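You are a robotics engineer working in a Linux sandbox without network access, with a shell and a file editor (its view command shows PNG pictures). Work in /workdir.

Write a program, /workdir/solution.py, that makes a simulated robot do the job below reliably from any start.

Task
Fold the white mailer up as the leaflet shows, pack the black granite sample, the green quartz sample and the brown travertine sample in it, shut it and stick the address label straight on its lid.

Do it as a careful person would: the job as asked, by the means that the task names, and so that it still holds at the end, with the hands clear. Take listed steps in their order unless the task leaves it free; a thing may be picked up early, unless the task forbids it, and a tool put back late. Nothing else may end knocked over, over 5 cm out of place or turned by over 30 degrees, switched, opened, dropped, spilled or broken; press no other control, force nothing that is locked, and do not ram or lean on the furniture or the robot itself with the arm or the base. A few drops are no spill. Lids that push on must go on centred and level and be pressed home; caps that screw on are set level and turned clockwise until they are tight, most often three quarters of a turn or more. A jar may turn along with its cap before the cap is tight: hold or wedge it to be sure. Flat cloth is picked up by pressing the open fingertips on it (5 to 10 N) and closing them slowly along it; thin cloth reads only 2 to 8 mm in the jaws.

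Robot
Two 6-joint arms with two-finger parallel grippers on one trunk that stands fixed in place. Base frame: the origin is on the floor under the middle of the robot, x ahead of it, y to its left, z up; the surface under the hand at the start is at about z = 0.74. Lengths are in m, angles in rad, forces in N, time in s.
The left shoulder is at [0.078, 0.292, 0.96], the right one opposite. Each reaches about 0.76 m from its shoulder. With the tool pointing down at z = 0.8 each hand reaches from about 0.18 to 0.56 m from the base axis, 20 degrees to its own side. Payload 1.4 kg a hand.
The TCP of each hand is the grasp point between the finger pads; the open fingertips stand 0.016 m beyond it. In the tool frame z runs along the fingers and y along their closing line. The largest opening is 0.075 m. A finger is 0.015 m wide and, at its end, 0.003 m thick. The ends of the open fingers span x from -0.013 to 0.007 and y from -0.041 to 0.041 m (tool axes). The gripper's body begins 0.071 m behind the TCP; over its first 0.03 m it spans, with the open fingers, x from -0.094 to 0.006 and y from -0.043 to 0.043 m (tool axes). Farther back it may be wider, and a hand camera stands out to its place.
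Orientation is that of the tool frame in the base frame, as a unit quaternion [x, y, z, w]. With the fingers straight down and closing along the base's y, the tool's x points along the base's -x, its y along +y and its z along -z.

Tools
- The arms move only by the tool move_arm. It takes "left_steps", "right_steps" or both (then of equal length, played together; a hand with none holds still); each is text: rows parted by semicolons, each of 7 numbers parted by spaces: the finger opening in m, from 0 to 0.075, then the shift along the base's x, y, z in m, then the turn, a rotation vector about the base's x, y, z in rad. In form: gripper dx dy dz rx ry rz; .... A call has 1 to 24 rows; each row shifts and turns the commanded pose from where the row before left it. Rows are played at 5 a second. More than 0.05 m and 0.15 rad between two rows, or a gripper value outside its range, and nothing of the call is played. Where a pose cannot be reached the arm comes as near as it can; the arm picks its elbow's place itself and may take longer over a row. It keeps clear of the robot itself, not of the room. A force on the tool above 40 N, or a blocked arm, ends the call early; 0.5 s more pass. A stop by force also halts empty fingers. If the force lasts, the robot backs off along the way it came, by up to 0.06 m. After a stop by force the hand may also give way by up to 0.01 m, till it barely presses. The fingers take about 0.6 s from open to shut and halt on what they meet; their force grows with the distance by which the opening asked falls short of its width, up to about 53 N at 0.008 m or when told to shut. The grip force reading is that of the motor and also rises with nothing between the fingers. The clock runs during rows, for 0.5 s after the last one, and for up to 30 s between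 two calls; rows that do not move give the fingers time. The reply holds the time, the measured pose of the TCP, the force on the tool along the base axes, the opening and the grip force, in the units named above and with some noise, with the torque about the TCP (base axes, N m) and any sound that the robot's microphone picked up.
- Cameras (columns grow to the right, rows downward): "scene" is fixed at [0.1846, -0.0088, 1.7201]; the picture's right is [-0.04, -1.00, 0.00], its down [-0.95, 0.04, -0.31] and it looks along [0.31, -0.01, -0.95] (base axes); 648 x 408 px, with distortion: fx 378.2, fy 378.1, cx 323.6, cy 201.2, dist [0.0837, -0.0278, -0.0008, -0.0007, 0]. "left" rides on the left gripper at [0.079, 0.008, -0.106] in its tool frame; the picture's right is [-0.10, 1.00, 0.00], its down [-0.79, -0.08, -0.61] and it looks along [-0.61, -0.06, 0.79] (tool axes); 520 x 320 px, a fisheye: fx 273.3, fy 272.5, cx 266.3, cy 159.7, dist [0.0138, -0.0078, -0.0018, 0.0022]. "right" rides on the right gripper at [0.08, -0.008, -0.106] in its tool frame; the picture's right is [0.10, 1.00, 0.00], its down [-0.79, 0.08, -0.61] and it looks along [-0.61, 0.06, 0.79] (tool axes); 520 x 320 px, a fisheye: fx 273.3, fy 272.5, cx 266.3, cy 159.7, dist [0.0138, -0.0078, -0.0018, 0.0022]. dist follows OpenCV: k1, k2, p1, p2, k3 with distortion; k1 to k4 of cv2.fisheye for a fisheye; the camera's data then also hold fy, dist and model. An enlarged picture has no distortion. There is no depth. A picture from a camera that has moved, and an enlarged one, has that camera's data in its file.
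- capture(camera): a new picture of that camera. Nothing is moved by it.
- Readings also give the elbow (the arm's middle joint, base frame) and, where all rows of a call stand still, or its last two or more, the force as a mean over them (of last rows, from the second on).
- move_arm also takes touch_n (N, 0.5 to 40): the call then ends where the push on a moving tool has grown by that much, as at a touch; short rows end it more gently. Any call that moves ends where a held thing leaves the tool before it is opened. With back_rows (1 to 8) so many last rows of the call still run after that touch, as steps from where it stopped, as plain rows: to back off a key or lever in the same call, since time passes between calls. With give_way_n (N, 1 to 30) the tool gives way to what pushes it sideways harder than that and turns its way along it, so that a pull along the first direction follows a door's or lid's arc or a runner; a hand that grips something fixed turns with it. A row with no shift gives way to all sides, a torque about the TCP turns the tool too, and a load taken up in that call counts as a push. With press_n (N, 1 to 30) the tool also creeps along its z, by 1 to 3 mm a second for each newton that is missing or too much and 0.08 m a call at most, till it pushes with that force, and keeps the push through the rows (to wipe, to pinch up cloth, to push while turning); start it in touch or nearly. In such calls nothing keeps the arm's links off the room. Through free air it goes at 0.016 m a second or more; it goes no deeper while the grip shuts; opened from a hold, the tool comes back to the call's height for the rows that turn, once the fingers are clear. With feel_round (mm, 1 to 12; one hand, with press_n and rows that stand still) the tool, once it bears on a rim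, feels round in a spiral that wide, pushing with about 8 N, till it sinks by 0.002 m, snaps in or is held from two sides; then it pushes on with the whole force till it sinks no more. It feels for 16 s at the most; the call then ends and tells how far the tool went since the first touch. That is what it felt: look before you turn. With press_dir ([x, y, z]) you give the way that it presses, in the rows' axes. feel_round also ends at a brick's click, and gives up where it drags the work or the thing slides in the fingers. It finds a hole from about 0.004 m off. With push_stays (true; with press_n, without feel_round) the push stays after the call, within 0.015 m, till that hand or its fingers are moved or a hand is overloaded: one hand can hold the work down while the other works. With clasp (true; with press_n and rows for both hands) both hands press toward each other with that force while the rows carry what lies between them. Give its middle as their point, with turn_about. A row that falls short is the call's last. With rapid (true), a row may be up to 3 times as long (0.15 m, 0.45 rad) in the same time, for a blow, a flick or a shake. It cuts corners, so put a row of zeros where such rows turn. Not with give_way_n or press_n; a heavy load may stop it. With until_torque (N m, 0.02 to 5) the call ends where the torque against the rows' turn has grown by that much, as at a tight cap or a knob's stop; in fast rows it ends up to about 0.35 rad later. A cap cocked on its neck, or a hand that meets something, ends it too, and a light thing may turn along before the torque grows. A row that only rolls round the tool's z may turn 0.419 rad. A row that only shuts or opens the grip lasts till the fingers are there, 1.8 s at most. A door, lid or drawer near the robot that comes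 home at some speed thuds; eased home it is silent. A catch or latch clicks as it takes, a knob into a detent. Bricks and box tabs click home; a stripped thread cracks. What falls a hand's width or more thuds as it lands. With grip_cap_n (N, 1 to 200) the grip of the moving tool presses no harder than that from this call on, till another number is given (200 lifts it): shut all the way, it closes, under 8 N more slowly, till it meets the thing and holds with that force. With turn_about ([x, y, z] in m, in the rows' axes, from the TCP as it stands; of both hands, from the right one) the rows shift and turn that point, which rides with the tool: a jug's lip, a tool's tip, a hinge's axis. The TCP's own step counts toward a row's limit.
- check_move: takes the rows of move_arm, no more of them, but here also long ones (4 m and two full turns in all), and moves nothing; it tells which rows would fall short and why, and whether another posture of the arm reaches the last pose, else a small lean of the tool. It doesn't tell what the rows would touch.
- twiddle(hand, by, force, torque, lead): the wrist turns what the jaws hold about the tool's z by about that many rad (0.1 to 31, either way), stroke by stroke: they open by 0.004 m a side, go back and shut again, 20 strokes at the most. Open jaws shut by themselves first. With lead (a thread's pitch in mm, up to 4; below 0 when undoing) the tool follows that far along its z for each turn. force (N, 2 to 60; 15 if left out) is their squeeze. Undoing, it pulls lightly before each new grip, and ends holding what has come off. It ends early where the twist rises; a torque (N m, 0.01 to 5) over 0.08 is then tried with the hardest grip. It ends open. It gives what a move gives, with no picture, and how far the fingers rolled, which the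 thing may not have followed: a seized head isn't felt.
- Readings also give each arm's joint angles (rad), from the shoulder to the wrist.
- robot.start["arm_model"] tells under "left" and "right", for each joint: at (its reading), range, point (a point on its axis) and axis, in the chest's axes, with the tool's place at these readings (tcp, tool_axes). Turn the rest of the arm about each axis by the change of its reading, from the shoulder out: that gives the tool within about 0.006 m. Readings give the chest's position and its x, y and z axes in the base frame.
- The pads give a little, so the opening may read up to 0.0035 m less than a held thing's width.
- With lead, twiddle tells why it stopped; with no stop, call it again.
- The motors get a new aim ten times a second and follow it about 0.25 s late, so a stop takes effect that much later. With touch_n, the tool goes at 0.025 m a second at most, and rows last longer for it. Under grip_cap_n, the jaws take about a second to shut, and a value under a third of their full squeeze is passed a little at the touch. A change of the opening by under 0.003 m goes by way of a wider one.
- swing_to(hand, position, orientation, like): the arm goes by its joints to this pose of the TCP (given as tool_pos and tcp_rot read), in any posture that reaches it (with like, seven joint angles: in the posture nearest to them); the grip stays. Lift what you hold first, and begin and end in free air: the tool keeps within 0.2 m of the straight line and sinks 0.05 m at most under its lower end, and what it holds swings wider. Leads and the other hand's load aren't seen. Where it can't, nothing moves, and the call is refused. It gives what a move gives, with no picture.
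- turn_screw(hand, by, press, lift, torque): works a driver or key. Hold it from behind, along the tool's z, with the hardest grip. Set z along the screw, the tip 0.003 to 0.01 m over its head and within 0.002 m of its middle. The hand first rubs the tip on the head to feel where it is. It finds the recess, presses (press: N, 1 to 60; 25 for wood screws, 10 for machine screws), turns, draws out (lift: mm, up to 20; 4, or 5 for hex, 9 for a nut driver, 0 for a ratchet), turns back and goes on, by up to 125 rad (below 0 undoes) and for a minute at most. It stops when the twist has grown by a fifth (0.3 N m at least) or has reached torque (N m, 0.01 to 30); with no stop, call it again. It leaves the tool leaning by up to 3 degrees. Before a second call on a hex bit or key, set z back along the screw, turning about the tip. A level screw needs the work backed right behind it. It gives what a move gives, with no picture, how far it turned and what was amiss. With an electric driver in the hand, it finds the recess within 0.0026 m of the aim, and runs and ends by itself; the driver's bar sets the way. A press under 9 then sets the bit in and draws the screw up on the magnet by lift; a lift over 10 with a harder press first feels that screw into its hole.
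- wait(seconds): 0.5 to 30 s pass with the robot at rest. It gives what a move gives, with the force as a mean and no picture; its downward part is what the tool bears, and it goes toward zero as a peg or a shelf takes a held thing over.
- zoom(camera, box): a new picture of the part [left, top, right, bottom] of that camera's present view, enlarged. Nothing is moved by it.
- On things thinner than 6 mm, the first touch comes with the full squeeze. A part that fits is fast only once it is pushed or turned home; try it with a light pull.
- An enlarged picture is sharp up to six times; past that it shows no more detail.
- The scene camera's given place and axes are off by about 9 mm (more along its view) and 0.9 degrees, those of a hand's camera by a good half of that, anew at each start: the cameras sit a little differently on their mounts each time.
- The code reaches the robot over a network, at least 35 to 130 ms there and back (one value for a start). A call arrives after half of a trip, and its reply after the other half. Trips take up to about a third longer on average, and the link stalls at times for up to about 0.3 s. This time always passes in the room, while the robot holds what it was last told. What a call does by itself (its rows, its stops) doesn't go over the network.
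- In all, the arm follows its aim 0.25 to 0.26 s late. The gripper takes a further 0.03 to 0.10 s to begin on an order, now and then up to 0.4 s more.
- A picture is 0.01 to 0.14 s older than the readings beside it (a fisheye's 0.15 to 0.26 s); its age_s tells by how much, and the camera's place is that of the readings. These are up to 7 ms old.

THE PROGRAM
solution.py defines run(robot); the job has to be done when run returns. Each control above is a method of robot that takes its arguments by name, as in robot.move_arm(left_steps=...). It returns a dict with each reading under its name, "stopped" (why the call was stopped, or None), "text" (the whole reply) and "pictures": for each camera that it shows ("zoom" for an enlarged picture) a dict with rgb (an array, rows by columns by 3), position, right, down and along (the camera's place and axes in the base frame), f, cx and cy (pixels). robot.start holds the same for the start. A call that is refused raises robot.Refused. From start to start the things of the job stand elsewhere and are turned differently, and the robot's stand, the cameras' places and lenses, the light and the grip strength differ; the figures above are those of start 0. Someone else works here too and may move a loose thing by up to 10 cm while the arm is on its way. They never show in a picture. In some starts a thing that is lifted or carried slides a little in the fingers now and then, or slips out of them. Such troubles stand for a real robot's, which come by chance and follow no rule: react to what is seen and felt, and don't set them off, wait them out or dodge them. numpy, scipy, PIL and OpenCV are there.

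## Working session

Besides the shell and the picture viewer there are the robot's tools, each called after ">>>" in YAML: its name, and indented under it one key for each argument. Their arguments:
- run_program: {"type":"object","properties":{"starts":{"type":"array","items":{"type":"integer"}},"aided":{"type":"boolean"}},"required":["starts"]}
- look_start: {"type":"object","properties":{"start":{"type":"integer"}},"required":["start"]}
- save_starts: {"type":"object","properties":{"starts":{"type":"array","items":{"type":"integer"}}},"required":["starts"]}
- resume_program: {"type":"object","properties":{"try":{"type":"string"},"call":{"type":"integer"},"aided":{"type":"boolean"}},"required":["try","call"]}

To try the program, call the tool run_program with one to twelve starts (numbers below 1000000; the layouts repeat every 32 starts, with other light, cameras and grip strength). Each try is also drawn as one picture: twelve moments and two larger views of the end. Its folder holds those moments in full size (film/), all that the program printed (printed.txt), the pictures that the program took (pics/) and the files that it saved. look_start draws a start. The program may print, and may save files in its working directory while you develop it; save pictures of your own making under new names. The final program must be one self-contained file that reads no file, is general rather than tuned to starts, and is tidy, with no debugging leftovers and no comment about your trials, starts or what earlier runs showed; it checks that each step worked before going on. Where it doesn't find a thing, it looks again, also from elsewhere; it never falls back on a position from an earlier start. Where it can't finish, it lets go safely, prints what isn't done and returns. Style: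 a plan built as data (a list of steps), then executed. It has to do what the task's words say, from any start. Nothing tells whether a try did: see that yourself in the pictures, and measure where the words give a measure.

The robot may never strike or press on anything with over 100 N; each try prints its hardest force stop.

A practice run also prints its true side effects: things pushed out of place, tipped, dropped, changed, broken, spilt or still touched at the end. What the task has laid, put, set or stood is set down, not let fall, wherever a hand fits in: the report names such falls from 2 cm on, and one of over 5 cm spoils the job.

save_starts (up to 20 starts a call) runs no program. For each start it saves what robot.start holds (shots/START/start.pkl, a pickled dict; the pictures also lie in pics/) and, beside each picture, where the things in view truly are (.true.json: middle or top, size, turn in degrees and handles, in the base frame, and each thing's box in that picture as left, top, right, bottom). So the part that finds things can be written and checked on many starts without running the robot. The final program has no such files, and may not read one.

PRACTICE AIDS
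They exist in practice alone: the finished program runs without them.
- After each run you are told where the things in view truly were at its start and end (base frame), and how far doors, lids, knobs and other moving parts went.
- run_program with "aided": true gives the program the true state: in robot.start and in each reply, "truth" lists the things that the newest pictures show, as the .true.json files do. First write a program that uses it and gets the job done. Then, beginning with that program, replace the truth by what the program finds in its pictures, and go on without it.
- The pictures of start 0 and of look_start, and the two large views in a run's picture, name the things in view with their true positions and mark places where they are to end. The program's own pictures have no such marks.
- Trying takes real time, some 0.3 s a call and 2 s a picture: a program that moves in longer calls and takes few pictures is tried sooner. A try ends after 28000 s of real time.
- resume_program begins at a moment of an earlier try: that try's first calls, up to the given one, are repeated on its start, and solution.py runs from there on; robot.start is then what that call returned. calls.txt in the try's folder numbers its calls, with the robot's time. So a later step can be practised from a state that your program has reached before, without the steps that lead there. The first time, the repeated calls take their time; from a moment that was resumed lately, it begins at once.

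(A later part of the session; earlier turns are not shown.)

```bash
cd /workdir && cat src/a_geom.py src/b_arms.py
```

```text
"""Folds the mailer, packs the three stone samples, shuts the lid and sticks the label on.

Lengths are in mm and angles in degrees; poses are 4 x 4 matrices.  A hand's pose is that of
the point between its fingertips.  The mailer's frame has u to the right and v toward the lid.
"""
import re

import cv2
import numpy as np
from scipy import ndimage, optimize
from scipy.spatial import cKDTree
from scipy.spatial.transform import Rotation

L, R = "left", "right"
SIDE = {L: -1, R: 1}
OTHER = {L: R, R: L}
EX, EY, UP = np.eye(3)
TABLE = 740.0
CARD = 3.0
TIP = 16.0
WIDE = 75.0


# ---------------------------------------------------------------- geometry

def unit(v):
    v = np.asarray(v, float)
    return v / np.linalg.norm(v)


def shift(*d):
    T = np.eye(4)
    T[:3, 3] = d[0] if len(d) == 1 else d
    return T


def turn(axis, angle, about=(0, 0, 0)):
    T = np.eye(4)
    T[:3, :3] = Rotation.from_rotvec(unit(axis) * np.radians(angle)).as_matrix()
    T[:3, 3] = about - T[:3, :3] @ about
    return T


def frame(at, z, y):
    z = unit(z)
    y = unit(y - z * np.dot(y, z))
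    T = shift(at)
    T[:3, :3] = np.column_stack([np.cross(y, z), y, z])
    return T


def inverse(T):
    return np.linalg.inv(T)


def apply(T, points):
    return np.asarray(points, float) @ T[:3, :3].T + T[:3, 3]


def rotvec(T):
    return np.degrees(Rotation.from_matrix(T[:3, :3]).as_rotvec())


def heading(angle):
    return np.array([np.cos(np.radians(angle)), np.sin(np.radians(angle)), 0.0])


def yaw_of(T):
    return np.degrees(np.arctan2(T[1, 0], T[0, 0]))


def wrap(angle, period=360.0):
    return (angle + period / 2) % period - period / 2


def lying(x, y, yaw, z=TABLE + CARD / 2):
    return shift(x, y, z) @ turn(UP, yaw)


def posed(x, y, z, yaw, pitch=0, roll=0):
    return lying(x, y, yaw, z) @ turn(EX, pitch) @ turn(EY, roll)


def blend(A, B, share):
    T = np.eye(4)
    T[:3, :3] = Rotation.from_rotvec(np.radians(rotvec(B @ inverse(A))) * share).as_matrix() @ A[:3, :3]
    T[:3, 3] = A[:3, 3] + (B - A)[:3, 3] * share
    return T


def sided(hand, T):
    """A pose given for the right hand in the mailer's frame, mirrored if it is for the left."""
    return T if hand == R else np.diag([-1, 1, 1, 1.0]) @ T @ np.diag([1, -1, 1, 1.0])


def tool(at, out, ahead, spin):
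    """A right hand that leans outward and toward +v; at spin 0 its jaws close along u, at 90 along v."""
    z = -unit([np.tan(np.radians(out)), np.tan(np.radians(ahead)), 1])
    return frame(at, z, np.cross(z, heading(spin - 90)))


def along_outline(outline, step):
    corners = np.array(outline, float)
    points = [np.linspace(a, b, max(1, int(np.linalg.norm(b - a) / step)), endpoint=False)
              for a, b in zip(corners, np.roll(corners, -1, 0))]
    return np.pad(np.vstack(points), ((0, 0), (0, 1)))


def inside(outline, points, rim=0.0):
    """Which points lie within a convex outline that runs anticlockwise."""
    corners = np.array(outline, float)
    sides = np.roll(corners, -1, 0) - corners
    normals = np.c_[sides[:, 1], -sides[:, 0]] / np.linalg.norm(sides, axis=1)[:, None]
    return (points[..., :2] @ normals.T - (corners * normals).sum(1)).max(-1) < rim


def over_outline(outline, step):
    low, high = np.min(outline, 0), np.max(outline, 0)
    grid = np.mgrid[low[0]:high[0]:step, low[1]:high[1]:step, :1].reshape(3, -1).T
    return np.vstack([grid[inside(outline, grid, -2)], along_outline(outline, step)])


def rectangle(a, b):
    return [(a / 2, -b / 2), (a / 2, b / 2), (-a / 2, b / 2), (-a / 2, -b / 2)]


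def block_points(T, size):
    """Points on the top and the sides of a block, whose pose is that of the middle of its foot."""
    outline = rectangle(*size[:2])
    rings = [along_outline(outline, 10) + (0, 0, z) for z in np.arange(0, size[2], 10)]
    return apply(T, np.vstack(rings + [over_outline(outline, 10) + (0, 0, size[2])]))


# ---------------------------------------------------------------- the mailer

def blank():
    """The panels of the flat blank: name -> (parent, point on the crease, way out, outline)."""
    def both(half):
        return half + [(-u, v) for u, v in half[::-1]]

    panels = {
        "base": (None, None, None, both([(83.2, -54), (83.2, 54)])),
        "front": ("base", (0, -54), (0, -1), both([(80.3, -128.5), (80.3, -54)])),
        "back": ("base", (0, 54), (0, 1), both([(80.3, 54), (80.3, 128.5)])),
        "lid": ("back", (0, 128.5), (0, 1), both([(72.3, 128.5), (72.3, 233)])),
        "flap": ("lid", (0, 233), (0, 1), both([(67.3, 233), (67.3, 279), (60.9, 294.6), (45.3, 301)])),
    }
    ear = [(80, 57), (129.3, 57), (129.3, 110.5), (104.5, 125), (80, 126)]
    wing = [(72.3, 130.3), (96, 136.6), (114, 149), (137.5, 175.5), (137.5, 203), (72.3, 225.5)]
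    for side, s in SIDE.items():
        for name, parent, at, outline in (
                ("outer", "base", 83.2, [(83.2, -55.2), (158.2, -55.2), (158.2, 55.2), (83.2, 55.2)]),
                ("top", side + " outer", 158.2, [(158.2, -51), (165, -51), (165, 51), (158.2, 51)]),
                ("inner", side + " top", 165, [(165, -51), (237.3, -48), (237.3, 48), (165, 51)]),
                ("back ear", "back", 80, ear),
                ("front ear", "front", 80, [(u, -v) for u, v in ear[::-1]]),
                ("wing", "lid", 72.3, wing)):
            panels[side + " " + name] = (parent, (s * at, 0), (s, 0), [(s * u, v) for u, v in outline[::s]])
    return panels


PANELS = blank()
PANEL_POINTS = {name: over_outline(panel[3], 10) for name, panel in PANELS.items()}


class Mailer:
    """The pose of the mailer's base and the angle of each crease."""

    def __init__(self, pose, angles=None):
        self.pose = pose
        self.angles = dict(angles or {})

    def bent(self, angles):
        return Mailer(self.pose, {**self.angles, **angles})

    def at(self, pose):
        return Mailer(pose, self.angles)

    def panel(self, name):
        """The transform from the flat blank to where this panel is."""
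        parent, point, out, _ = PANELS[name]
        if parent is None:
            return self.pose
        return self.panel(parent) @ turn(np.cross([*out, 0], UP), self.angles.get(name, 0.0), np.array([*point, 0.0]))

    def point(self, name, u, v, w=0.0):
        return apply(self.panel(name), (u, v, w))

    def grip(self, name, u, v, way, flip=1):
        """A hand with the panel between its fingers, which point along `way` in the flat blank."""
        return self.panel(name) @ frame((u, v, 0), heading(way), flip * UP)

    def points(self, without=()):
        return np.vstack([apply(self.panel(name), P) for name, P in PANEL_POINTS.items() if name not in without])


# ---------------------------------------------------------------- the arms

SHOULDER = {L: np.array([60.0, 300, 960]), R: np.array([60.0, -300, 960])}
UPPER_ARM, FOREARM, WRIST_LINK = 264.0, np.array([245.0, 60.0]), 74.0
WRIST = np.array([-44.0, 0, -182.3])
JOINT_MIDDLE, JOINT_SWAY = np.array([0, 15, 88.5, 0, 0, 0]), np.array([170, 103, 86.5, 88, 88, 118])
CHEST_X, CHEST_Z = 168.0, 875.0

# Balls that cover a finger (y from its inner face), the rest of the hand and the arm's links.
FINGER_BALLS = np.array([(0, 1, -5, 6), (-2, 3, -16, 8), (-14, 3, -16, 7), (-4, 5, -30, 10), (-26, 5, -30, 10), (-8, 9, -46, 14),
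                         (-42, 9, -46, 14), (-10, 13, -62, 16), (-44, 13, -62, 16), (-78, 13, -64, 16)], float)
HAND_BALLS = np.array([(x, y, -92, 24) for x in (-18, -44, -70) for y in (-22, 22)]
                      + [(20, 0, -135, 15), (52, 0, -135, 15), (86, 0, -131, 22), (-44, 0, -130, 36), (-44, 0, -160, 36)], float)
LINK_RADII = np.array([35, 35, 34, 36] + [41] * 6 + [43] * 2, float)
RADII = np.r_[FINGER_BALLS[:, 3], FINGER_BALLS[:, 3], HAND_BALLS[:, 3], LINK_RADII]
FINGERS = 2 * len(FINGER_BALLS)
GUARD = np.where(np.arange(len(RADII)) >= len(RADII) - len(LINK_RADII) - 2, 12.0, 0.0)


class Trouble(Exception):
    """A step did not work out."""


def joints_for(hand, T):
    """The arm's joint angles (rad) for hand poses, and how many degrees they keep from their ends."""
    wrist = T[..., :3, :3] @ WRIST + T[..., :3, 3] - SHOULDER[hand]
    swing = np.arctan2(wrist[..., 1], wrist[..., 0])
    out = np.stack([np.cos(swing), np.sin(swing), 0 * swing], -1)
    x, z = T[..., :3, 0], T[..., :3, 2]
    sideways = np.arcsin(np.clip(np.sum(z * np.cross(UP, out), -1), -1, 1))
    pitch = np.arctan2(-z[..., 2], np.sum(z * out, -1))
    top = np.sin(pitch)[..., None] * out + np.cos(pitch)[..., None] * UP
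    roll = np.arctan2(np.sum(np.cross(x, top) * z, -1), -np.sum(x * top, -1))
    radius = np.sum(wrist * out, -1)
    far, high = radius - 20 - WRIST_LINK * np.cos(pitch), wrist[..., 2] + WRIST_LINK * np.sin(pitch)
    span, lower = np.hypot(far, high), np.linalg.norm(FOREARM)
    lift = np.arctan2(far, high) - np.arccos(np.clip((UPPER_ARM ** 2 + span ** 2 - lower ** 2) / (2 * UPPER_ARM * span), -1, 1))
    slope = np.arctan2(UPPER_ARM * np.cos(lift) - high, far - UPPER_ARM * np.sin(lift)) + np.arctan2(FOREARM[1], FOREARM[0])
    q = np.stack([swing, lift, slope - lift + np.pi / 2, pitch - slope, sideways, roll], -1)
    spare = (JOINT_SWAY - np.abs(np.degrees(q) - JOINT_MIDDLE)).min(-1)
    return q, np.minimum(spare, np.minimum(UPPER_ARM + lower - 8 - span, radius - 110) / 2)


def arm_at(hand, q):
    """The hand's poses for joint angles, and the middles of the balls that cover the links."""
    q = np.moveaxis(q, -1, 0)[..., None]
    out = np.cos(q[0]) * EX + np.sin(q[0]) * EY

    def axes(slope):
        return np.cos(slope) * out - np.sin(slope) * UP, np.sin(slope) * out + np.cos(slope) * UP

    slope = q[1] + q[2] - np.pi / 2
    along, top = axes(slope + q[3])
    shoulder = SHOULDER[hand] + 20 * out
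    elbow = shoulder + UPPER_ARM * axes(q[1])[1]
    knuckle = elbow + FOREARM[0] * axes(slope)[0] + FOREARM[1] * axes(slope)[1]
    wrist = knuckle + WRIST_LINK * along
    z = np.cos(q[4]) * along + np.sin(q[4]) * np.cross(UP, out)
    x = np.sin(q[5]) * np.cross(top, z) - np.cos(q[5]) * top
    T = np.zeros(x.shape[:-1] + (4, 4))
    T[..., :3, :] = np.stack([x, np.cross(z, x), z, wrist - WRIST[0] * x - WRIST[2] * z], -1)
    T[..., 3, 3] = 1
    links = [wrist, wrist + 40 * top, (wrist + knuckle) / 2, knuckle] + [elbow + (knuckle - elbow) * t for t in np.arange(6) / 6]
    return T, np.stack(links + [shoulder + (elbow - shoulder) * t for t in (0.4, 0.7)], -2)


def balls_at(hand, q, gap):
    T, links = arm_at(hand, q)
    finger = FINGER_BALLS[:, :3] + (0, gap / 2, 0)
    local = np.vstack([finger, finger * (1, -1, 1), HAND_BALLS[:, :3]])
    return np.concatenate([local @ np.swapaxes(T[..., :3, :3], -1, -2) + T[..., None, :3, 3], links], -2)


class Room:
    """What an arm has to keep clear of: the table, the chest, points on things and the other arm."""

    def __init__(self, points, other=None):
        self.tree = cKDTree(points)
        self.other = other

    def clearance(self, balls):
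        """The free space round each ball."""
        fixed = np.minimum(balls[..., 2] - TABLE, np.maximum(balls[..., 0] - CHEST_X, balls[..., 2] - CHEST_Z) + RADII / 3)
        free = np.minimum(fixed, self.tree.query(balls, distance_upper_bound=90)[0])
        if self.other is not None:
            squares = (balls ** 2).sum(-1)[..., None] + (self.other ** 2).sum(-1) - 2 * balls @ self.other.T
            free = np.minimum(free, (np.sqrt(np.abs(squares)) - RADII - GUARD).min(-1) - GUARD)
        return free - RADII

    def route(self, hand, start, goal, gap):
        """Joint angles to go through, bent away from all that is near the straight way."""
        def ways(bends, count):
            t = np.linspace(0, 1, count)[:, None]
            shapes = np.stack([np.interp(t[:, 0], np.linspace(0, 1, 5), row) for row in np.eye(5)[1:4]], 1)
            q = start + t * (goal - start) + shapes @ bends
            limit = np.maximum(np.radians(JOINT_SWAY - 4), np.abs(start + t * (goal - start) - np.radians(JOINT_MIDDLE)))
            return np.radians(JOINT_MIDDLE) + np.clip(q - np.radians(JOINT_MIDDLE), -limit, limit)

        def judge(bends, count):
            balls = balls_at(hand, ways(bends, count), gap)
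            free = self.clearance(balls).min(-1)
            steps = np.linalg.norm(np.diff(balls[..., :-len(LINK_RADII), :], axis=-3), axis=-1).max(-1)
            danger = np.exp(np.minimum((24 - np.minimum(free[..., 1:], free[..., :-1] + steps) + steps / 4) / 5, 12))
            return (steps * (1 + danger)).sum(-1), free, steps.sum(-1)

        rng = np.random.default_rng(0)
        best = np.zeros((3, 6))
        count = int(np.clip(judge(best, 12)[2] / 12, 8, 48))
        cost, free, _ = judge(best, count)
        wanted = min(22, free[0] - 3, free[-1] - 3)
        straight = free.min() >= wanted and (np.mean(free > 20) > 0.6 or count < 12)
        for spread in () if straight else (0.1, 0.3, 0.15, 0.5, 0.2, 0.1, 0.35, 0.15, 0.08, 0.1, 0.05, 0.05):
            noise = (rng.normal(size=(40, 1, 6)) * [[0.7], [1], [0.7]] + rng.normal(size=(40, 3, 6)) / 2) * [0.5, 0.7, 0.7, 1, 1, 1]
            tries = best * rng.uniform(0.6, 1.05, (40, 1, 1)) + spread * noise
            costs, frees, _ = judge(tries, count)
            if costs.min() < cost:
                best, cost, free = tries[costs.argmin()], costs.min(), frees[costs.argmin()]
        if free.min() < min(wanted, 4) - 3:
            raise Trouble("the %s hand has no free way" % hand)
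        return ways(best, 13 if best.any() else 2 + int(np.abs(goal - start).max() / 0.25))[1:]


class Arms:
    """Moves the hands through poses and keeps track of what they were last told."""

    def __init__(self, robot):
        self.robot = robot
        self.reply = robot.start
        self.heard = ""
        self.carrying = False
        self.aim = {hand: self.pose(hand) for hand in SIDE}
        self.gap = {hand: min(WIDE, self.opening(hand)) for hand in SIDE}

    def pose(self, hand):
        T = shift(1000 * np.array(self.reply[hand + "_tool_pos"]))
        T[:3, :3] = Rotation.from_quat(self.reply[hand + "_tcp_rot"]).as_matrix()
        return T @ shift(0, 0, TIP)

    def opening(self, hand):
        return 1000 * self.reply[hand + "_opening"]

    def force(self, hand):
        return np.array(self.reply[hand + "_wrist_force"])

    def balls(self, hand):
        return balls_at(hand, joints_for(hand, self.pose(hand))[0], self.gap[hand])

    def _rows(self, paths, gaps, step):
        """The rows of move_arm for these poses, and for each row the number of the pose it leads to."""
        rows, leads_to = {hand: [] for hand in paths}, []
        for i in range(len(next(iter(paths.values())))):
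            legs = {}
            for hand, poses in paths.items():
                a, b = (T @ shift(0, 0, -TIP) for T in (poses[i - 1] if i else self.aim[hand], poses[i]))
                legs[hand] = np.r_[(b - a)[:3, 3] / 1000, np.radians(rotvec(b @ inverse(a)))]
            size = max(max(np.linalg.norm(leg[:3]) * 1000, np.linalg.norm(leg[3:]) * 220) for leg in legs.values())
            count = max(1, int(np.ceil(size / step)))
            leads_to += [i] * count
            for hand, leg in legs.items():
                rows[hand] += [" ".join("%.6f" % x for x in (gaps[hand][i] / 1000, *leg / count))] * count
        return rows, leads_to

    def move(self, paths, gaps=None, step=30, **options):
        """Runs the hands through their lists of poses; True where a touch ended it."""
        gaps = {hand: np.broadcast_to((gaps or {}).get(hand, self.gap[hand]), len(poses)) for hand, poses in paths.items()}
        rows, leads_to = self._rows(paths, gaps, step)
        self.gap.update({hand: gaps[hand][-1] for hand in paths})
        fell_short = False
        for first in range(0, len(leads_to), 24):
            self.reply = self.robot.move_arm(**{hand + "_steps": ";".join(rows[hand][first:first + 24]) for hand in rows}, **options)
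            self.heard += self.reply["text"]
            why = self.reply["stopped"]
            misses = re.findall(r"short by ([\d.]+) m and ([\d.]+) rad", self.reply["text"])
            fell_short = fell_short or bool(misses)
            out_of_reach = any(float(far) > 0.02 or float(angle) > 0.2 for far, angle in misses)
            if why or out_of_reach:
                self.unload(*paths)
                if why and "left the tool" in why and not self.carrying:
                    row = re.search(r"row (\d+)", why)
                    rest = leads_to[min(first + (int(row.group(1)) if row else 1), len(leads_to)) - 1]
                    return self.move({hand: paths[hand][rest:] for hand in paths}, {hand: gaps[hand][rest:] for hand in paths}, step, **options)
                if out_of_reach or "touch_n" not in options:
                    raise Trouble(why or "a pose is out of reach")
                return True
        self.aim.update({hand: self.pose(hand) if fell_short else poses[-1] for hand, poses in paths.items()})
        return False

    def follow(self, paths, gaps=None, slack=15, step=10, **options):
        """Like move, but at each pose makes up for what the soft joints fall short, by `slack` at most."""
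        lead = {hand: np.zeros((2, 3)) for hand in paths}
        for i in range(len(next(iter(paths.values())))):
            for _ in range(3):
                self.move({hand: [poses[i]] for hand, poses in paths.items()}, gaps and {hand: gaps[hand][i] for hand in gaps}, step, **options)
                most = 0
                for hand, poses in paths.items():
                    now = self.pose(hand)
                    wish = lead[hand] + [(poses[i] - now)[:3, 3], 3 * rotvec(poses[i] @ inverse(now))]
                    more = wish * np.minimum(1, slack / (np.linalg.norm(wish, axis=1, keepdims=True) + 1e-9)) - lead[hand]
                    lead[hand] += more
                    self.aim[hand] = shift(-more[0]) @ turn(more[1] + 1e-9, -np.linalg.norm(more[1]) / 3, poses[i][:3, 3]) @ self.aim[hand]
                    most = max(most, np.linalg.norm(more[0]))
                if most < 2.5:
                    break

    def go(self, hand, *poses, gap=None, **options):
        return self.move({hand: poses}, None if gap is None else {hand: gap}, **options)

    def back_off(self, hand, distance, **options):
        self.go(hand, self.aim[hand] @ shift(0, 0, -distance), **options)

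    def lift(self, hand, height, **options):
        return self.go(hand, shift(0, 0, height) @ self.aim[hand], **options)

    def travel(self, hand, T, things, gap=None):
        """Goes through free air, round the things and the other arm."""
        gap = self.gap[hand] if gap is None else gap
        goal, spare = joints_for(hand, T)
        if spare < -3:
            raise Trouble("the %s hand cannot take a pose" % hand)
        self.unload(hand)
        way = Room(things, self.balls(OTHER[hand])).route(hand, joints_for(hand, self.aim[hand])[0], goal, max(gap, self.gap[hand]))
        self.go(hand, *arm_at(hand, way)[0], gap=gap)

    def jaws(self, hand, gap, **options):
        self.go(hand, *[self.aim[hand]] * 3, gap=gap, **options)

    def settle(self, goals):
        """Makes up for what the soft joints fall short of the goals."""
        self.unload(*goals)
        self.move({hand: [T] for hand, T in goals.items()})

    def unload(self, *hands):
        """Takes the places of hands that bear nothing as what they were told."""
        self.aim.update({hand: self.pose(hand) for hand in hands})

    def touch(self, hand, depth, force=7):
        """Lowers a hand till it meets something."""
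        return self.lift(hand, -depth, touch_n=force)

    def press(self, hand, force):
        """Lets a hand that touches something bear down on it from now on."""
        self.go(hand, *[self.aim[hand]] * 8, press_n=force, press_dir=[0, 0, -1], push_stays=True)
        self.unload(hand)

    def wait(self, seconds):
        self.reply = self.robot.wait(seconds=seconds)
        self.heard += self.reply["text"]
```

```bash
cd /workdir/dev && cat n.py aid.py s027.py s030.py s032.py s042.py s044.py
```

```text
import sys,glob,pickle,json,time
for _f in sorted(glob.glob('/workdir/src/[a-y]_*.py')): exec(compile(open(_f).read(),_f,'exec'))
np.set_printoptions(precision=1,suppress=True,linewidth=200)
_s=open('/workdir/dev/aid.py').read(); _s=_s[_s.index('NAMES='):].replace('def posed','def _posed')
exec(_s)
BOXED={'front':85,'back':88,'right front ear':90,'right back ear':90,'left front ear':90,'left back ear':90,'right outer':90,'right top':88,'right inner':92,'left outer':90,'left top':93,'left inner':86}
def down(x,y,z): return frame((x,y,z),-UP,EY)
import sys; sys.path.insert(0,'/workdir/dev')
from plan import *
exec(open('/workdir/dev/b_old.py').read())
NAMES={'front wall':'front','back wall':'back','lid':'lid'}
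for s_ in SIDE: NAMES.update({s_+' outer wall':s_+' outer',s_+' wall top':s_+' top',s_+' inner wall':s_+' inner',s_+' front ear':s_+' front ear',s_+' back ear':s_+' back ear',s_+' lid wing':s_+' wing'})
MID={'base':(0,0),'front':(0,-91.3),'back':(0,91.3),'lid':(0,181),'flap':(0,266)}
for s_,k_ in SIDE.items(): MID.update({s_+' outer':(k_*121,0),s_+' top':(k_*161.8,0),s_+' inner':(k_*202,0),s_+' front ear':(k_*104,-90.2),s_+' back ear':(k_*104,90.2),s_+' wing':(k_*99.3,181)})
def pname(n):
    n=n.replace('white mailer ','')
    return NAMES.get(n,'flap' if 'flap' in n else None)
import warnings; warnings.simplefilter('ignore')
class Truth:
    def __init__(s): s.M=None; s.things={}
    def __call__(s,reply):
        T={t['name']:t for t in reply.get('truth',[])}; s.things.update(T); s.seen=set()
        m=T.get('white mailer')
        if s.M is None: s.M=Mailer(lying(*(1000*np.array(m['centre'][:2])),m['yaw']))
        A=dict(s.M.angles); obs=[]
        for n,t in T.items():
            k=pname(n)
            if k and 'now' in t: A[k]=t['now']; obs.append((k,t)); s.seen.add(k)
        M0=Mailer(np.eye(4),A); P=[];Q=[]
        def known(k): return k=='base' or (k in s.seen and known(PANELS[k][0]))
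        for k,t in obs:
            if known(k): P.append(M0.point(k,*MID[k])); Q.append(np.array(t['centre'])*1000+[0,0,0.3])
        if m and 'lid' not in s.seen and False: P.append(np.zeros(3)); Q.append(np.array(m['centre'])*1000)
        if len(P)>=3:
            P=np.array(P);Q=np.array(Q); r=Rotation.align_vectors(Q-Q.mean(0),P-P.mean(0))[0].as_matrix()
            X=np.eye(4); X[:3,:3]=r; X[:3,3]=Q.mean(0)-r@P.mean(0); s.err=np.abs(apply(X,P)-Q).max()
        else: X=s.M.pose; s.err=-1
        if m and m['centre'][2]<0.7435:
            fl=[t for k,t in obs if PANELS[k][0]=='base' and 'axis' in t]; yaw=m['yaw']
            X0=lying(*(1000*np.array(m['centre'][:2])),yaw)
            if len(P)>=3:
                a_=P[:,:2]-P[:,:2].mean(0); b_=Q[:,:2]-Q[:,:2].mean(0); y2=np.degrees(np.arctan2((a_[:,0]*b_[:,1]-a_[:,1]*b_[:,0]).sum(),(a_*b_).sum()))
                if abs(wrap(y2-yaw))<1: X0=lying(*(1000*np.array(m['centre'][:2])),y2)
            X=X0
        s.M=Mailer(X,A); return s.M
def euler(T): return Rotation.from_matrix(T[:3,:3]).as_euler('ZXY',degrees=True)
def posed(x,y,z,yaw,pitch=0,roll=0): return shift(x,y,z)@turn(UP,yaw)@turn(EX,pitch)@turn(EY,roll)
def sh(n): return ''.join(w[0] for w in n.split()).upper() if ' ' in n else n
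def f1(v,n=0): return '('+' '.join('%.*f'%(n,x) for x in v)+')'
class Dev:
    def __init__(s,robot):
        sys.stdout=open('log.txt','w',buffering=1); s.a=Arms(robot); s.T=Truth(); s.r=robot
        if 'truth' in robot.start: s.T(robot.start)
    def M(s): return s.T(s.a.reply)
    def box(s,tag=''):
        M=s.M(); snd=[l for l in s.a.reply['text'].split('\n') if 'sound' in l or 'click' in l or 'thud' in l]
        print('  ',tag,'t=%.0f'%s.a.reply.get('time_s',0),f1(M.pose[:3,3]),f1(euler(M.pose)),'e%.0f'%s.T.err,' '.join('%s=%.0f%s'%(sh(k),v,'' if k in s.T.seen else '?') for k,v in sorted(M.angles.items()) if abs(v)>0.7),*snd)
    def hand(s,h,tag='',M=None):
        a=s.a; P=a.pose(h); D=P@inverse(a.aim[h])
        print(tag,h[0].upper(),f1(P[:3,3]),'d',f1(P[:3,3]-a.aim[h][:3,3]),f1(rotvec(D)),'F',f1(a.force(h)),'g%.1f'%a.opening(h))
    def inhand(s,h,name):
        X=inverse(s.M().panel(name))@s.a.pose(h)
        print('   ',h,'in',name,f1(X[:3,3]),'z',f1(X[:3,2],2),'y',f1(X[:3,1],2))

def guarded(f):
    def run(robot):
        D=Dev(robot)
        try: f(D)
        except Exception as e:
            print('TROUBLE',repr(e)); print(*[l[:300] for l in D.a.reply['text'].split('\n') if 'reach' in l or 'joint angles' in l],sep='\n'); D.hand(L); D.hand(R); D.box('end')
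            import traceback; print(''.join(traceback.format_tb(e.__traceback__)[1:3])[-600:])
    return run
import sys; sys.path.insert(0,'/workdir/dev')
from fast import *
def down(x,y,z): return frame((x,y,z),-UP,EY)
def first(D,M):
    a=D.a
    a.swing({L:down(300,330,930),R:down(330,-230,930)},{R:0})
    H=M.pose@frame((35,0,1.5),(-0.35,0,-1),-EX)
    a.swing({R:shift(0,0,50)@H}); a.go(R,shift(0,0,15)@H); a.go(R,shift(0,0,-15)@H,touch_n=7); a.press(R,20)
    g=60
    def P(s,h,lean,skew,yaw,cx=-6):
        return M.pose@shift(-237.3+s,0,h-1.5)@turn(EY,-lean)@turn(UP,-yaw)@turn(EX,skew)@frame((0,0,0),-UP,EX*-1)@shift(-cx,-g/2,0)
    a.swing({L:P(-14,60,12,-4,10)},{L:g}); a.unload(L); a.go(L,P(-14,15,12,-4,10)); a.go(L,P(-14,-15,12,-4,10),touch_n=6)
    z0=(a.pose(L)-P(-14,0,12,-4,10))[2,3]; S=shift(0,0,z0)
    a.go(L,*[S@P(*x) for x in [(20,-1,12,-4,10),(23,30,12,-4,10)]],step=6); D.box('lift')
    a.go(L,*[S@P(*x) for x in [(23,30,12,30,10),(23,30,12,30,-10),(23,30,25,0,-10,6),(23,28,45,0,0,6),(25,26,64,0,0,6),(45,18,64,0,0,6)]],step=14); D.box('walk')
    a.go(L,M.bent({'left outer':8,'left top':9,'left inner':9}).grip('left inner',-194,0,0,-1),gap=25,step=10); a.jaws(L,0); D.box('grip'); D.inhand(L,'left inner')
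    a.go(R,shift(0,0,80)@a.aim[R]); a.swing({R:down(300,-330,950)},{R:60})
def carried(T,A): return Mailer(T,droop(T,A))
def GL(M): return M.grip('left inner',-194,0,0,-1)
def front(D,M):
    a=D.a
    a.go(L,shift(0,0,170)@a.aim[L],step=20); D.box('up')
    P0=np.array((428,-3,960,-40,-18,32.)); P1=np.array((439,-32,958,-77,59,25.))
    def at(t,ang): return carried(fposed(*(P0+(P1-P0)*t)),{'front':ang})
    def GR(m): return m.grip('front',50,-96,90,-1)
    m=at(0,0); a.swing({L:GL(m),R:GR(m)@shift(0,0,-70)}); a.settle({L:GL(m)}); D.box('P0'); print(m.angles); D.r.capture(camera='scene'); D.r.capture(camera='right')
    print('err of R grip',f1((inverse(GR(m))@GR(D.M()))[:3,3]))
    a.go(R,GR(m)); a.jaws(R,0); D.box('gripped'); D.inhand(R,'front')
    for ts in ((.1,.2,.3),(.4,.5,.6),(.7,.8,.9,1)):
        ms=[at(t,135*t) for t in ts]; a.move({L:[GL(m) for m in ms],R:[GR(m) for m in ms]},step=20); D.box('tw'); D.hand(L); D.hand(R)
    D.r.capture(camera='scene')
    ms=[at(t,135*t) for t in (.9,.8,.7,.63)]; a.move({L:[GL(m) for m in ms],R:[GR(m) for m in ms]},step=20); D.box('back')
    a.jaws(R,40); a.go(R,a.aim[R]@shift(0,0,-70)); D.box('free'); D.inhand(L,'left inner'); D.r.capture(camera='scene')
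def run(robot):
    D=Dev(robot); a=D.a; M=D.M(); D.box()
    first(D,M); front(D,M)
import sys; sys.path.insert(0,'/workdir/dev')
from s027 import *
def hinged(x,y,h,yaw,slope,p): return shift(x,y,TABLE+h)@turn(UP,yaw)@turn(EY,slope)@turn(EX,p)@shift(0,-54,0)
def back(D,hold=20):
    a=D.a
    def G(x,h,yaw,slope,p): return GL(Mailer(hinged(x,-63,h,yaw,slope,p)))
    a.swing({L:G(450,270,-86,20,-45),R:down(250,-380,960)}); D.box('start'); D.r.capture(camera='scene')
    for x in ((435,170,-89,16,-50),(410,100,-91,12,-58),(400,70,-93,10,-75),(400,55,-94,8,-95),(400,45,-94,8,-115),(400,45,-94,8,-135),(400,45,-94,8,-145)):
        a.go(L,G(*x),step=20); D.box(str(x)); D.hand(L); print(f1(np.degrees(a.reply['left_joint angles'])))
    D.r.capture(camera='scene'); D.r.wait(seconds=hold)
    for x in ((400,50,-94,8,-115),(400,60,-94,10,-90),(400,110,-92,14,-70),(420,180,-86,20,-30),(420,180,-80,20,0)):
        a.go(L,G(*x),step=20); D.box(str(x))
    D.r.capture(camera='scene')
import sys; sys.path.insert(0,'/workdir/dev')
from s030 import *
def tool(h,at,out,fwd,spin):
    z=-unit([np.tan(np.radians(out)),np.tan(np.radians(fwd)),1]); T=frame(at,z,np.cross(z,heading(spin-90)))
    if h==L: T=np.diag([-1,1,1,1.])@T@np.diag([1,-1,1,1.])
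    return T
def setdown(D,B):
    a=D.a; G=GL(Mailer(B,{'left outer':8,'left top':9,'left inner':9}))
    a.swing({L:shift(0,0,150)@G}); a.go(L,shift(0,0,10)@G,step=15); a.settle({L:G}); D.box('down'); a.jaws(L,30); a.go(L,a.aim[L]@shift(0,0,-55),step=15); a.go(L,shift(0,0,100)@a.aim[L]); D.box('let go')
def hold(D,h,M,u=35,v=0,out=35,fwd=0,spin=70):
    a=D.a; H=M.pose@tool(h,(u,v,1.5),out,fwd,spin); U=shift(0,0,110)@H
    a.swing({h:U},{h:0}); a.go(h,shift(0,0,20)@H); a.settle({h:shift(0,0,20)@H}); a.go(h,shift(0,0,-30)@a.aim[h],touch_n=7); a.press(h,18); D.hand(h,'hold')
EAR={'front':((32,-12,-60),(25,0,-60),(22,18,-60)),'back':((45,0,-20),(38,-12,-40),(30,-25,-60))}
def ear(D,h,end,peak=140,wait=8):
    a=D.a; M=D.M(); n='%s %s ear'%(h,end); j=-1 if end=='front' else 1; w0=M.angles[end]
    def P(ang,w=-5,r=120):
        wall=np.interp(ang,(0,20,60,100),(w0,w0+12,w0+12,w0))
        m=Mailer(np.eye(4),M.angles).bent({n:ang,end:wall}); p0,p1=(m.point(n,SIDE[h]*r,j*x,w)*[SIDE[h],1,1] for x in (57,100))
        tip=p0+(p1-p0)*max((12-p0[2])/(p1[2]-p0[2]),0.2)
        return M.pose@tool(h,tip,*[np.interp(ang,(0,75,150),c) for c in zip(*EAR[end])])
    S=P(0,-16); U=shift(0,0,30)@S@shift(0,0,-70); a.swing({h:U},{h:0}); a.go(h,shift(0,0,10)@S); a.settle({h:S}); D.hand(h,'at ear'); off=shift((a.aim[h]-S)[:3,3])
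    for angs in ((0,20),(40,),(60,80),(100,120),(peak,)):
        a.go(h,*[off@P(x) for x in angs],step=12); D.box(n+str(angs)); D.hand(h)
    D.r.wait(seconds=wait)
    a.go(h,*[off@P(x) for x in (115,90,65,50)],step=15); a.go(h,shift(0,0,30)@off@P(45,-12)@shift(0,0,-70)); D.box('rest')
import sys; sys.path.insert(0,'/workdir/dev')
from s034 import *
def wall(D,h,w0,force=20,wait=8):
    a=D.a; M=D.M(); n='front'; keys=(45,90,150); ori=((-35,10,-37,80),(-35,30,-40,65),(-35,25,-25,40))
    def P(ang,w=-5):
        u,*o=[np.interp(ang,keys,c) for c in zip(*ori)]
        return M.pose@tool(h,Mailer(np.eye(4),{n:ang}).point(n,u,-119,w),*o)
    S=P(w0,-20); U=shift(0,0,60)@S
    a.swing({h:U},{h:0}); a.go(h,S); D.hand(h,'at wall'); D.box()
    for angs in ((w0,w0+15),(105,),(115,128)):
        a.go(h,*[P(x) for x in angs],step=12); D.box(n+str(angs)); D.hand(h)
    for x in (138,146,152,158,164,170):
        a.go(h,P(x),step=4); D.box(n+str(x)); D.hand(h)
        if a.force(h)[2]>force: break
    D.r.wait(seconds=wait); D.box('held')
    a.go(h,*[P(x) for x in (135,115,95,80)],step=15); a.go(h,P(75,-20)); a.go(h,shift(0,0,60)@a.aim[h]); D.box('rest')
def ear(D,h,end,e0=0,peak=145,wait=8):
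    a=D.a; M=D.M(); n='%s %s ear'%(h,end); j=-1 if end=='front' else 1; w0=M.angles[end]
    def P(ang,w=-5,r=120):
        wall=np.interp(ang,(0,20,60,100),(w0,min(w0+12,93),min(w0+12,93),w0))
        m=Mailer(np.eye(4),M.angles).bent({n:ang,end:wall}); p0,p1=(m.point(n,SIDE[h]*r,j*x,w)*[SIDE[h],1,1] for x in (57,100))
        tip=p0+(p1-p0)*max((14-p0[2])/(p1[2]-p0[2]),0.2)
        return M.pose@tool(h,tip,*[np.interp(ang,(0,75,150),c) for c in zip(*EAR[end])])
    S=P(e0,-16); U=shift(0,0,30)@S@shift(0,0,-70); a.swing({h:U},{h:0}); a.go(h,shift(0,0,20)@S); a.settle({h:shift(0,0,20)@S}); off=shift((a.aim[h]-shift(0,0,20)@S)[:3,3]); D.hand(h,'at ear')
    a.go(h,off@S)
    for angs in ((e0,20),(40,),(60,80),(100,120),(peak,)):
        a.go(h,*[off@P(x) for x in angs],step=12); D.box(n+str(angs))
    D.r.wait(seconds=wait)
    a.go(h,*[off@P(x) for x in (115,90,65,50)],step=15); a.go(h,shift(0,0,30)@off@P(45,-12)@shift(0,0,-70)); D.box('rest')
import sys; sys.path.insert(0,'/workdir/dev')
from s042 import *
def hover(D,h,T,up=25,gap=None,high=100):
    a=D.a; a.swing({h:shift(0,0,high)@T},None if gap is None else {h:gap}); U=shift(0,0,up)@T; a.go(h,U); a.settle({h:U}); return shift((a.aim[h]-U)[:3,3])
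def backup(D,h,w0):
    a=D.a; M=D.M()
    def G(th,e=86): return M.pose@tool(h,Mailer(np.eye(4),{'back':th,'right back ear':e}).point('right back ear',108,95,0),0,max(-44,-44+(92-th)*0.8),0)
    off=hover(D,h,G(w0),55,22); a.go(h,off@G(w0),step=12); a.jaws(h,0,grip_cap_n=30); D.box('gripped ear')
    for th in (w0+12,85,95,103):
        a.go(h,off@G(th,89),step=6); D.box('th %d'%th); D.hand(h)
def straddle(D,h):
    a=D.a; M=D.M(); H=M.pose@tool(h,(85,-3,1.5),0,-29,0)
    off=hover(D,h,H,80,34,130); a.go(h,off@shift(0,0,15)@H,step=15); D.box('around'); a.go(h,off@shift(0,0,-20)@H,touch_n=7); a.press(h,16); D.box('straddle'); D.hand(h)
def clamp(D,h,force=10):
    a=D.a; M=D.M(); H=M.pose@tool(h,(80.5,-3,1.5),0,-29,0)
    a.go(h,shift(0,0,12)@a.aim[h]); a.unload(h); a.go(h,shift(0,0,6)@H); a.settle({h:shift(0,0,5)@H}); a.jaws(h,0,grip_cap_n=force); a.jaws(h,0); D.box('shut'); a.go(h,shift(0,0,-25)@a.aim[h],touch_n=7); a.press(h,18); D.box('clamped'); D.hand(h); print(a.reply[h+'_gripper_force'])
def frontup(D,h,w0):
    a=D.a; M=D.M()
    def P(ang,w=-5): return M.pose@tool(h,Mailer(np.eye(4),{'front':ang}).point('front',25,-116,w),40,-35,60)
    off=hover(D,h,P(w0,-20),25,0,70); a.go(h,off@P(w0,-20))
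    for x in (85,92,100):
        a.go(h,off@P(x),step=6); D.box('front %d'%x); D.hand(h)
    a.go(h,off@P(70,-15)); a.go(h,shift(0,0,70)@a.aim[h]); D.box('front left')
def roll(D,h,v=-5):
    a=D.a; M=D.M()
    def Q(u,hh,lean,g=75): return M.pose@sided(h,tool(R,(u,v,hh),lean,-25,0)@shift(0,-g/2,0))
    S=Q(190,92,30); a.swing({h:S@shift(0,-30,-70)},{h:75}); a.go(h,S@shift(0,-30,0),S); a.settle({h:S}); off=shift((a.aim[h]-S)[:3,3]); D.box('outside')
    for x in ((125,122,25),(88,132,20),(55,125,20),(33,106,20),(22,80,20)):
        a.go(h,off@Q(*x),step=12); D.box(str(x))
    for th,lean,g in ((200,12,75),(220,5,58),(235,0,44),(248,0,32),(258,0,22)):
        u,hh=80+57*np.cos(np.radians(th))-2,79+57*np.sin(np.radians(th))
        a.go(h,off@Q(u,hh,lean,g),gap=g,step=8,grip_cap_n=25); D.box('th %d'%th)
    for g in (14,10,5):
        a.go(h,*[off@Q(80-g/2,23,0,g)]*3,gap=g,step=8); D.box('g %d'%g); D.hand(h)
    a.go(h,*[off@Q(65,23,0,30)]*3,gap=30); D.box('open'); a.go(h,shift(0,0,100)@a.aim[h]); D.box('done'); D.r.capture(camera=h)
```

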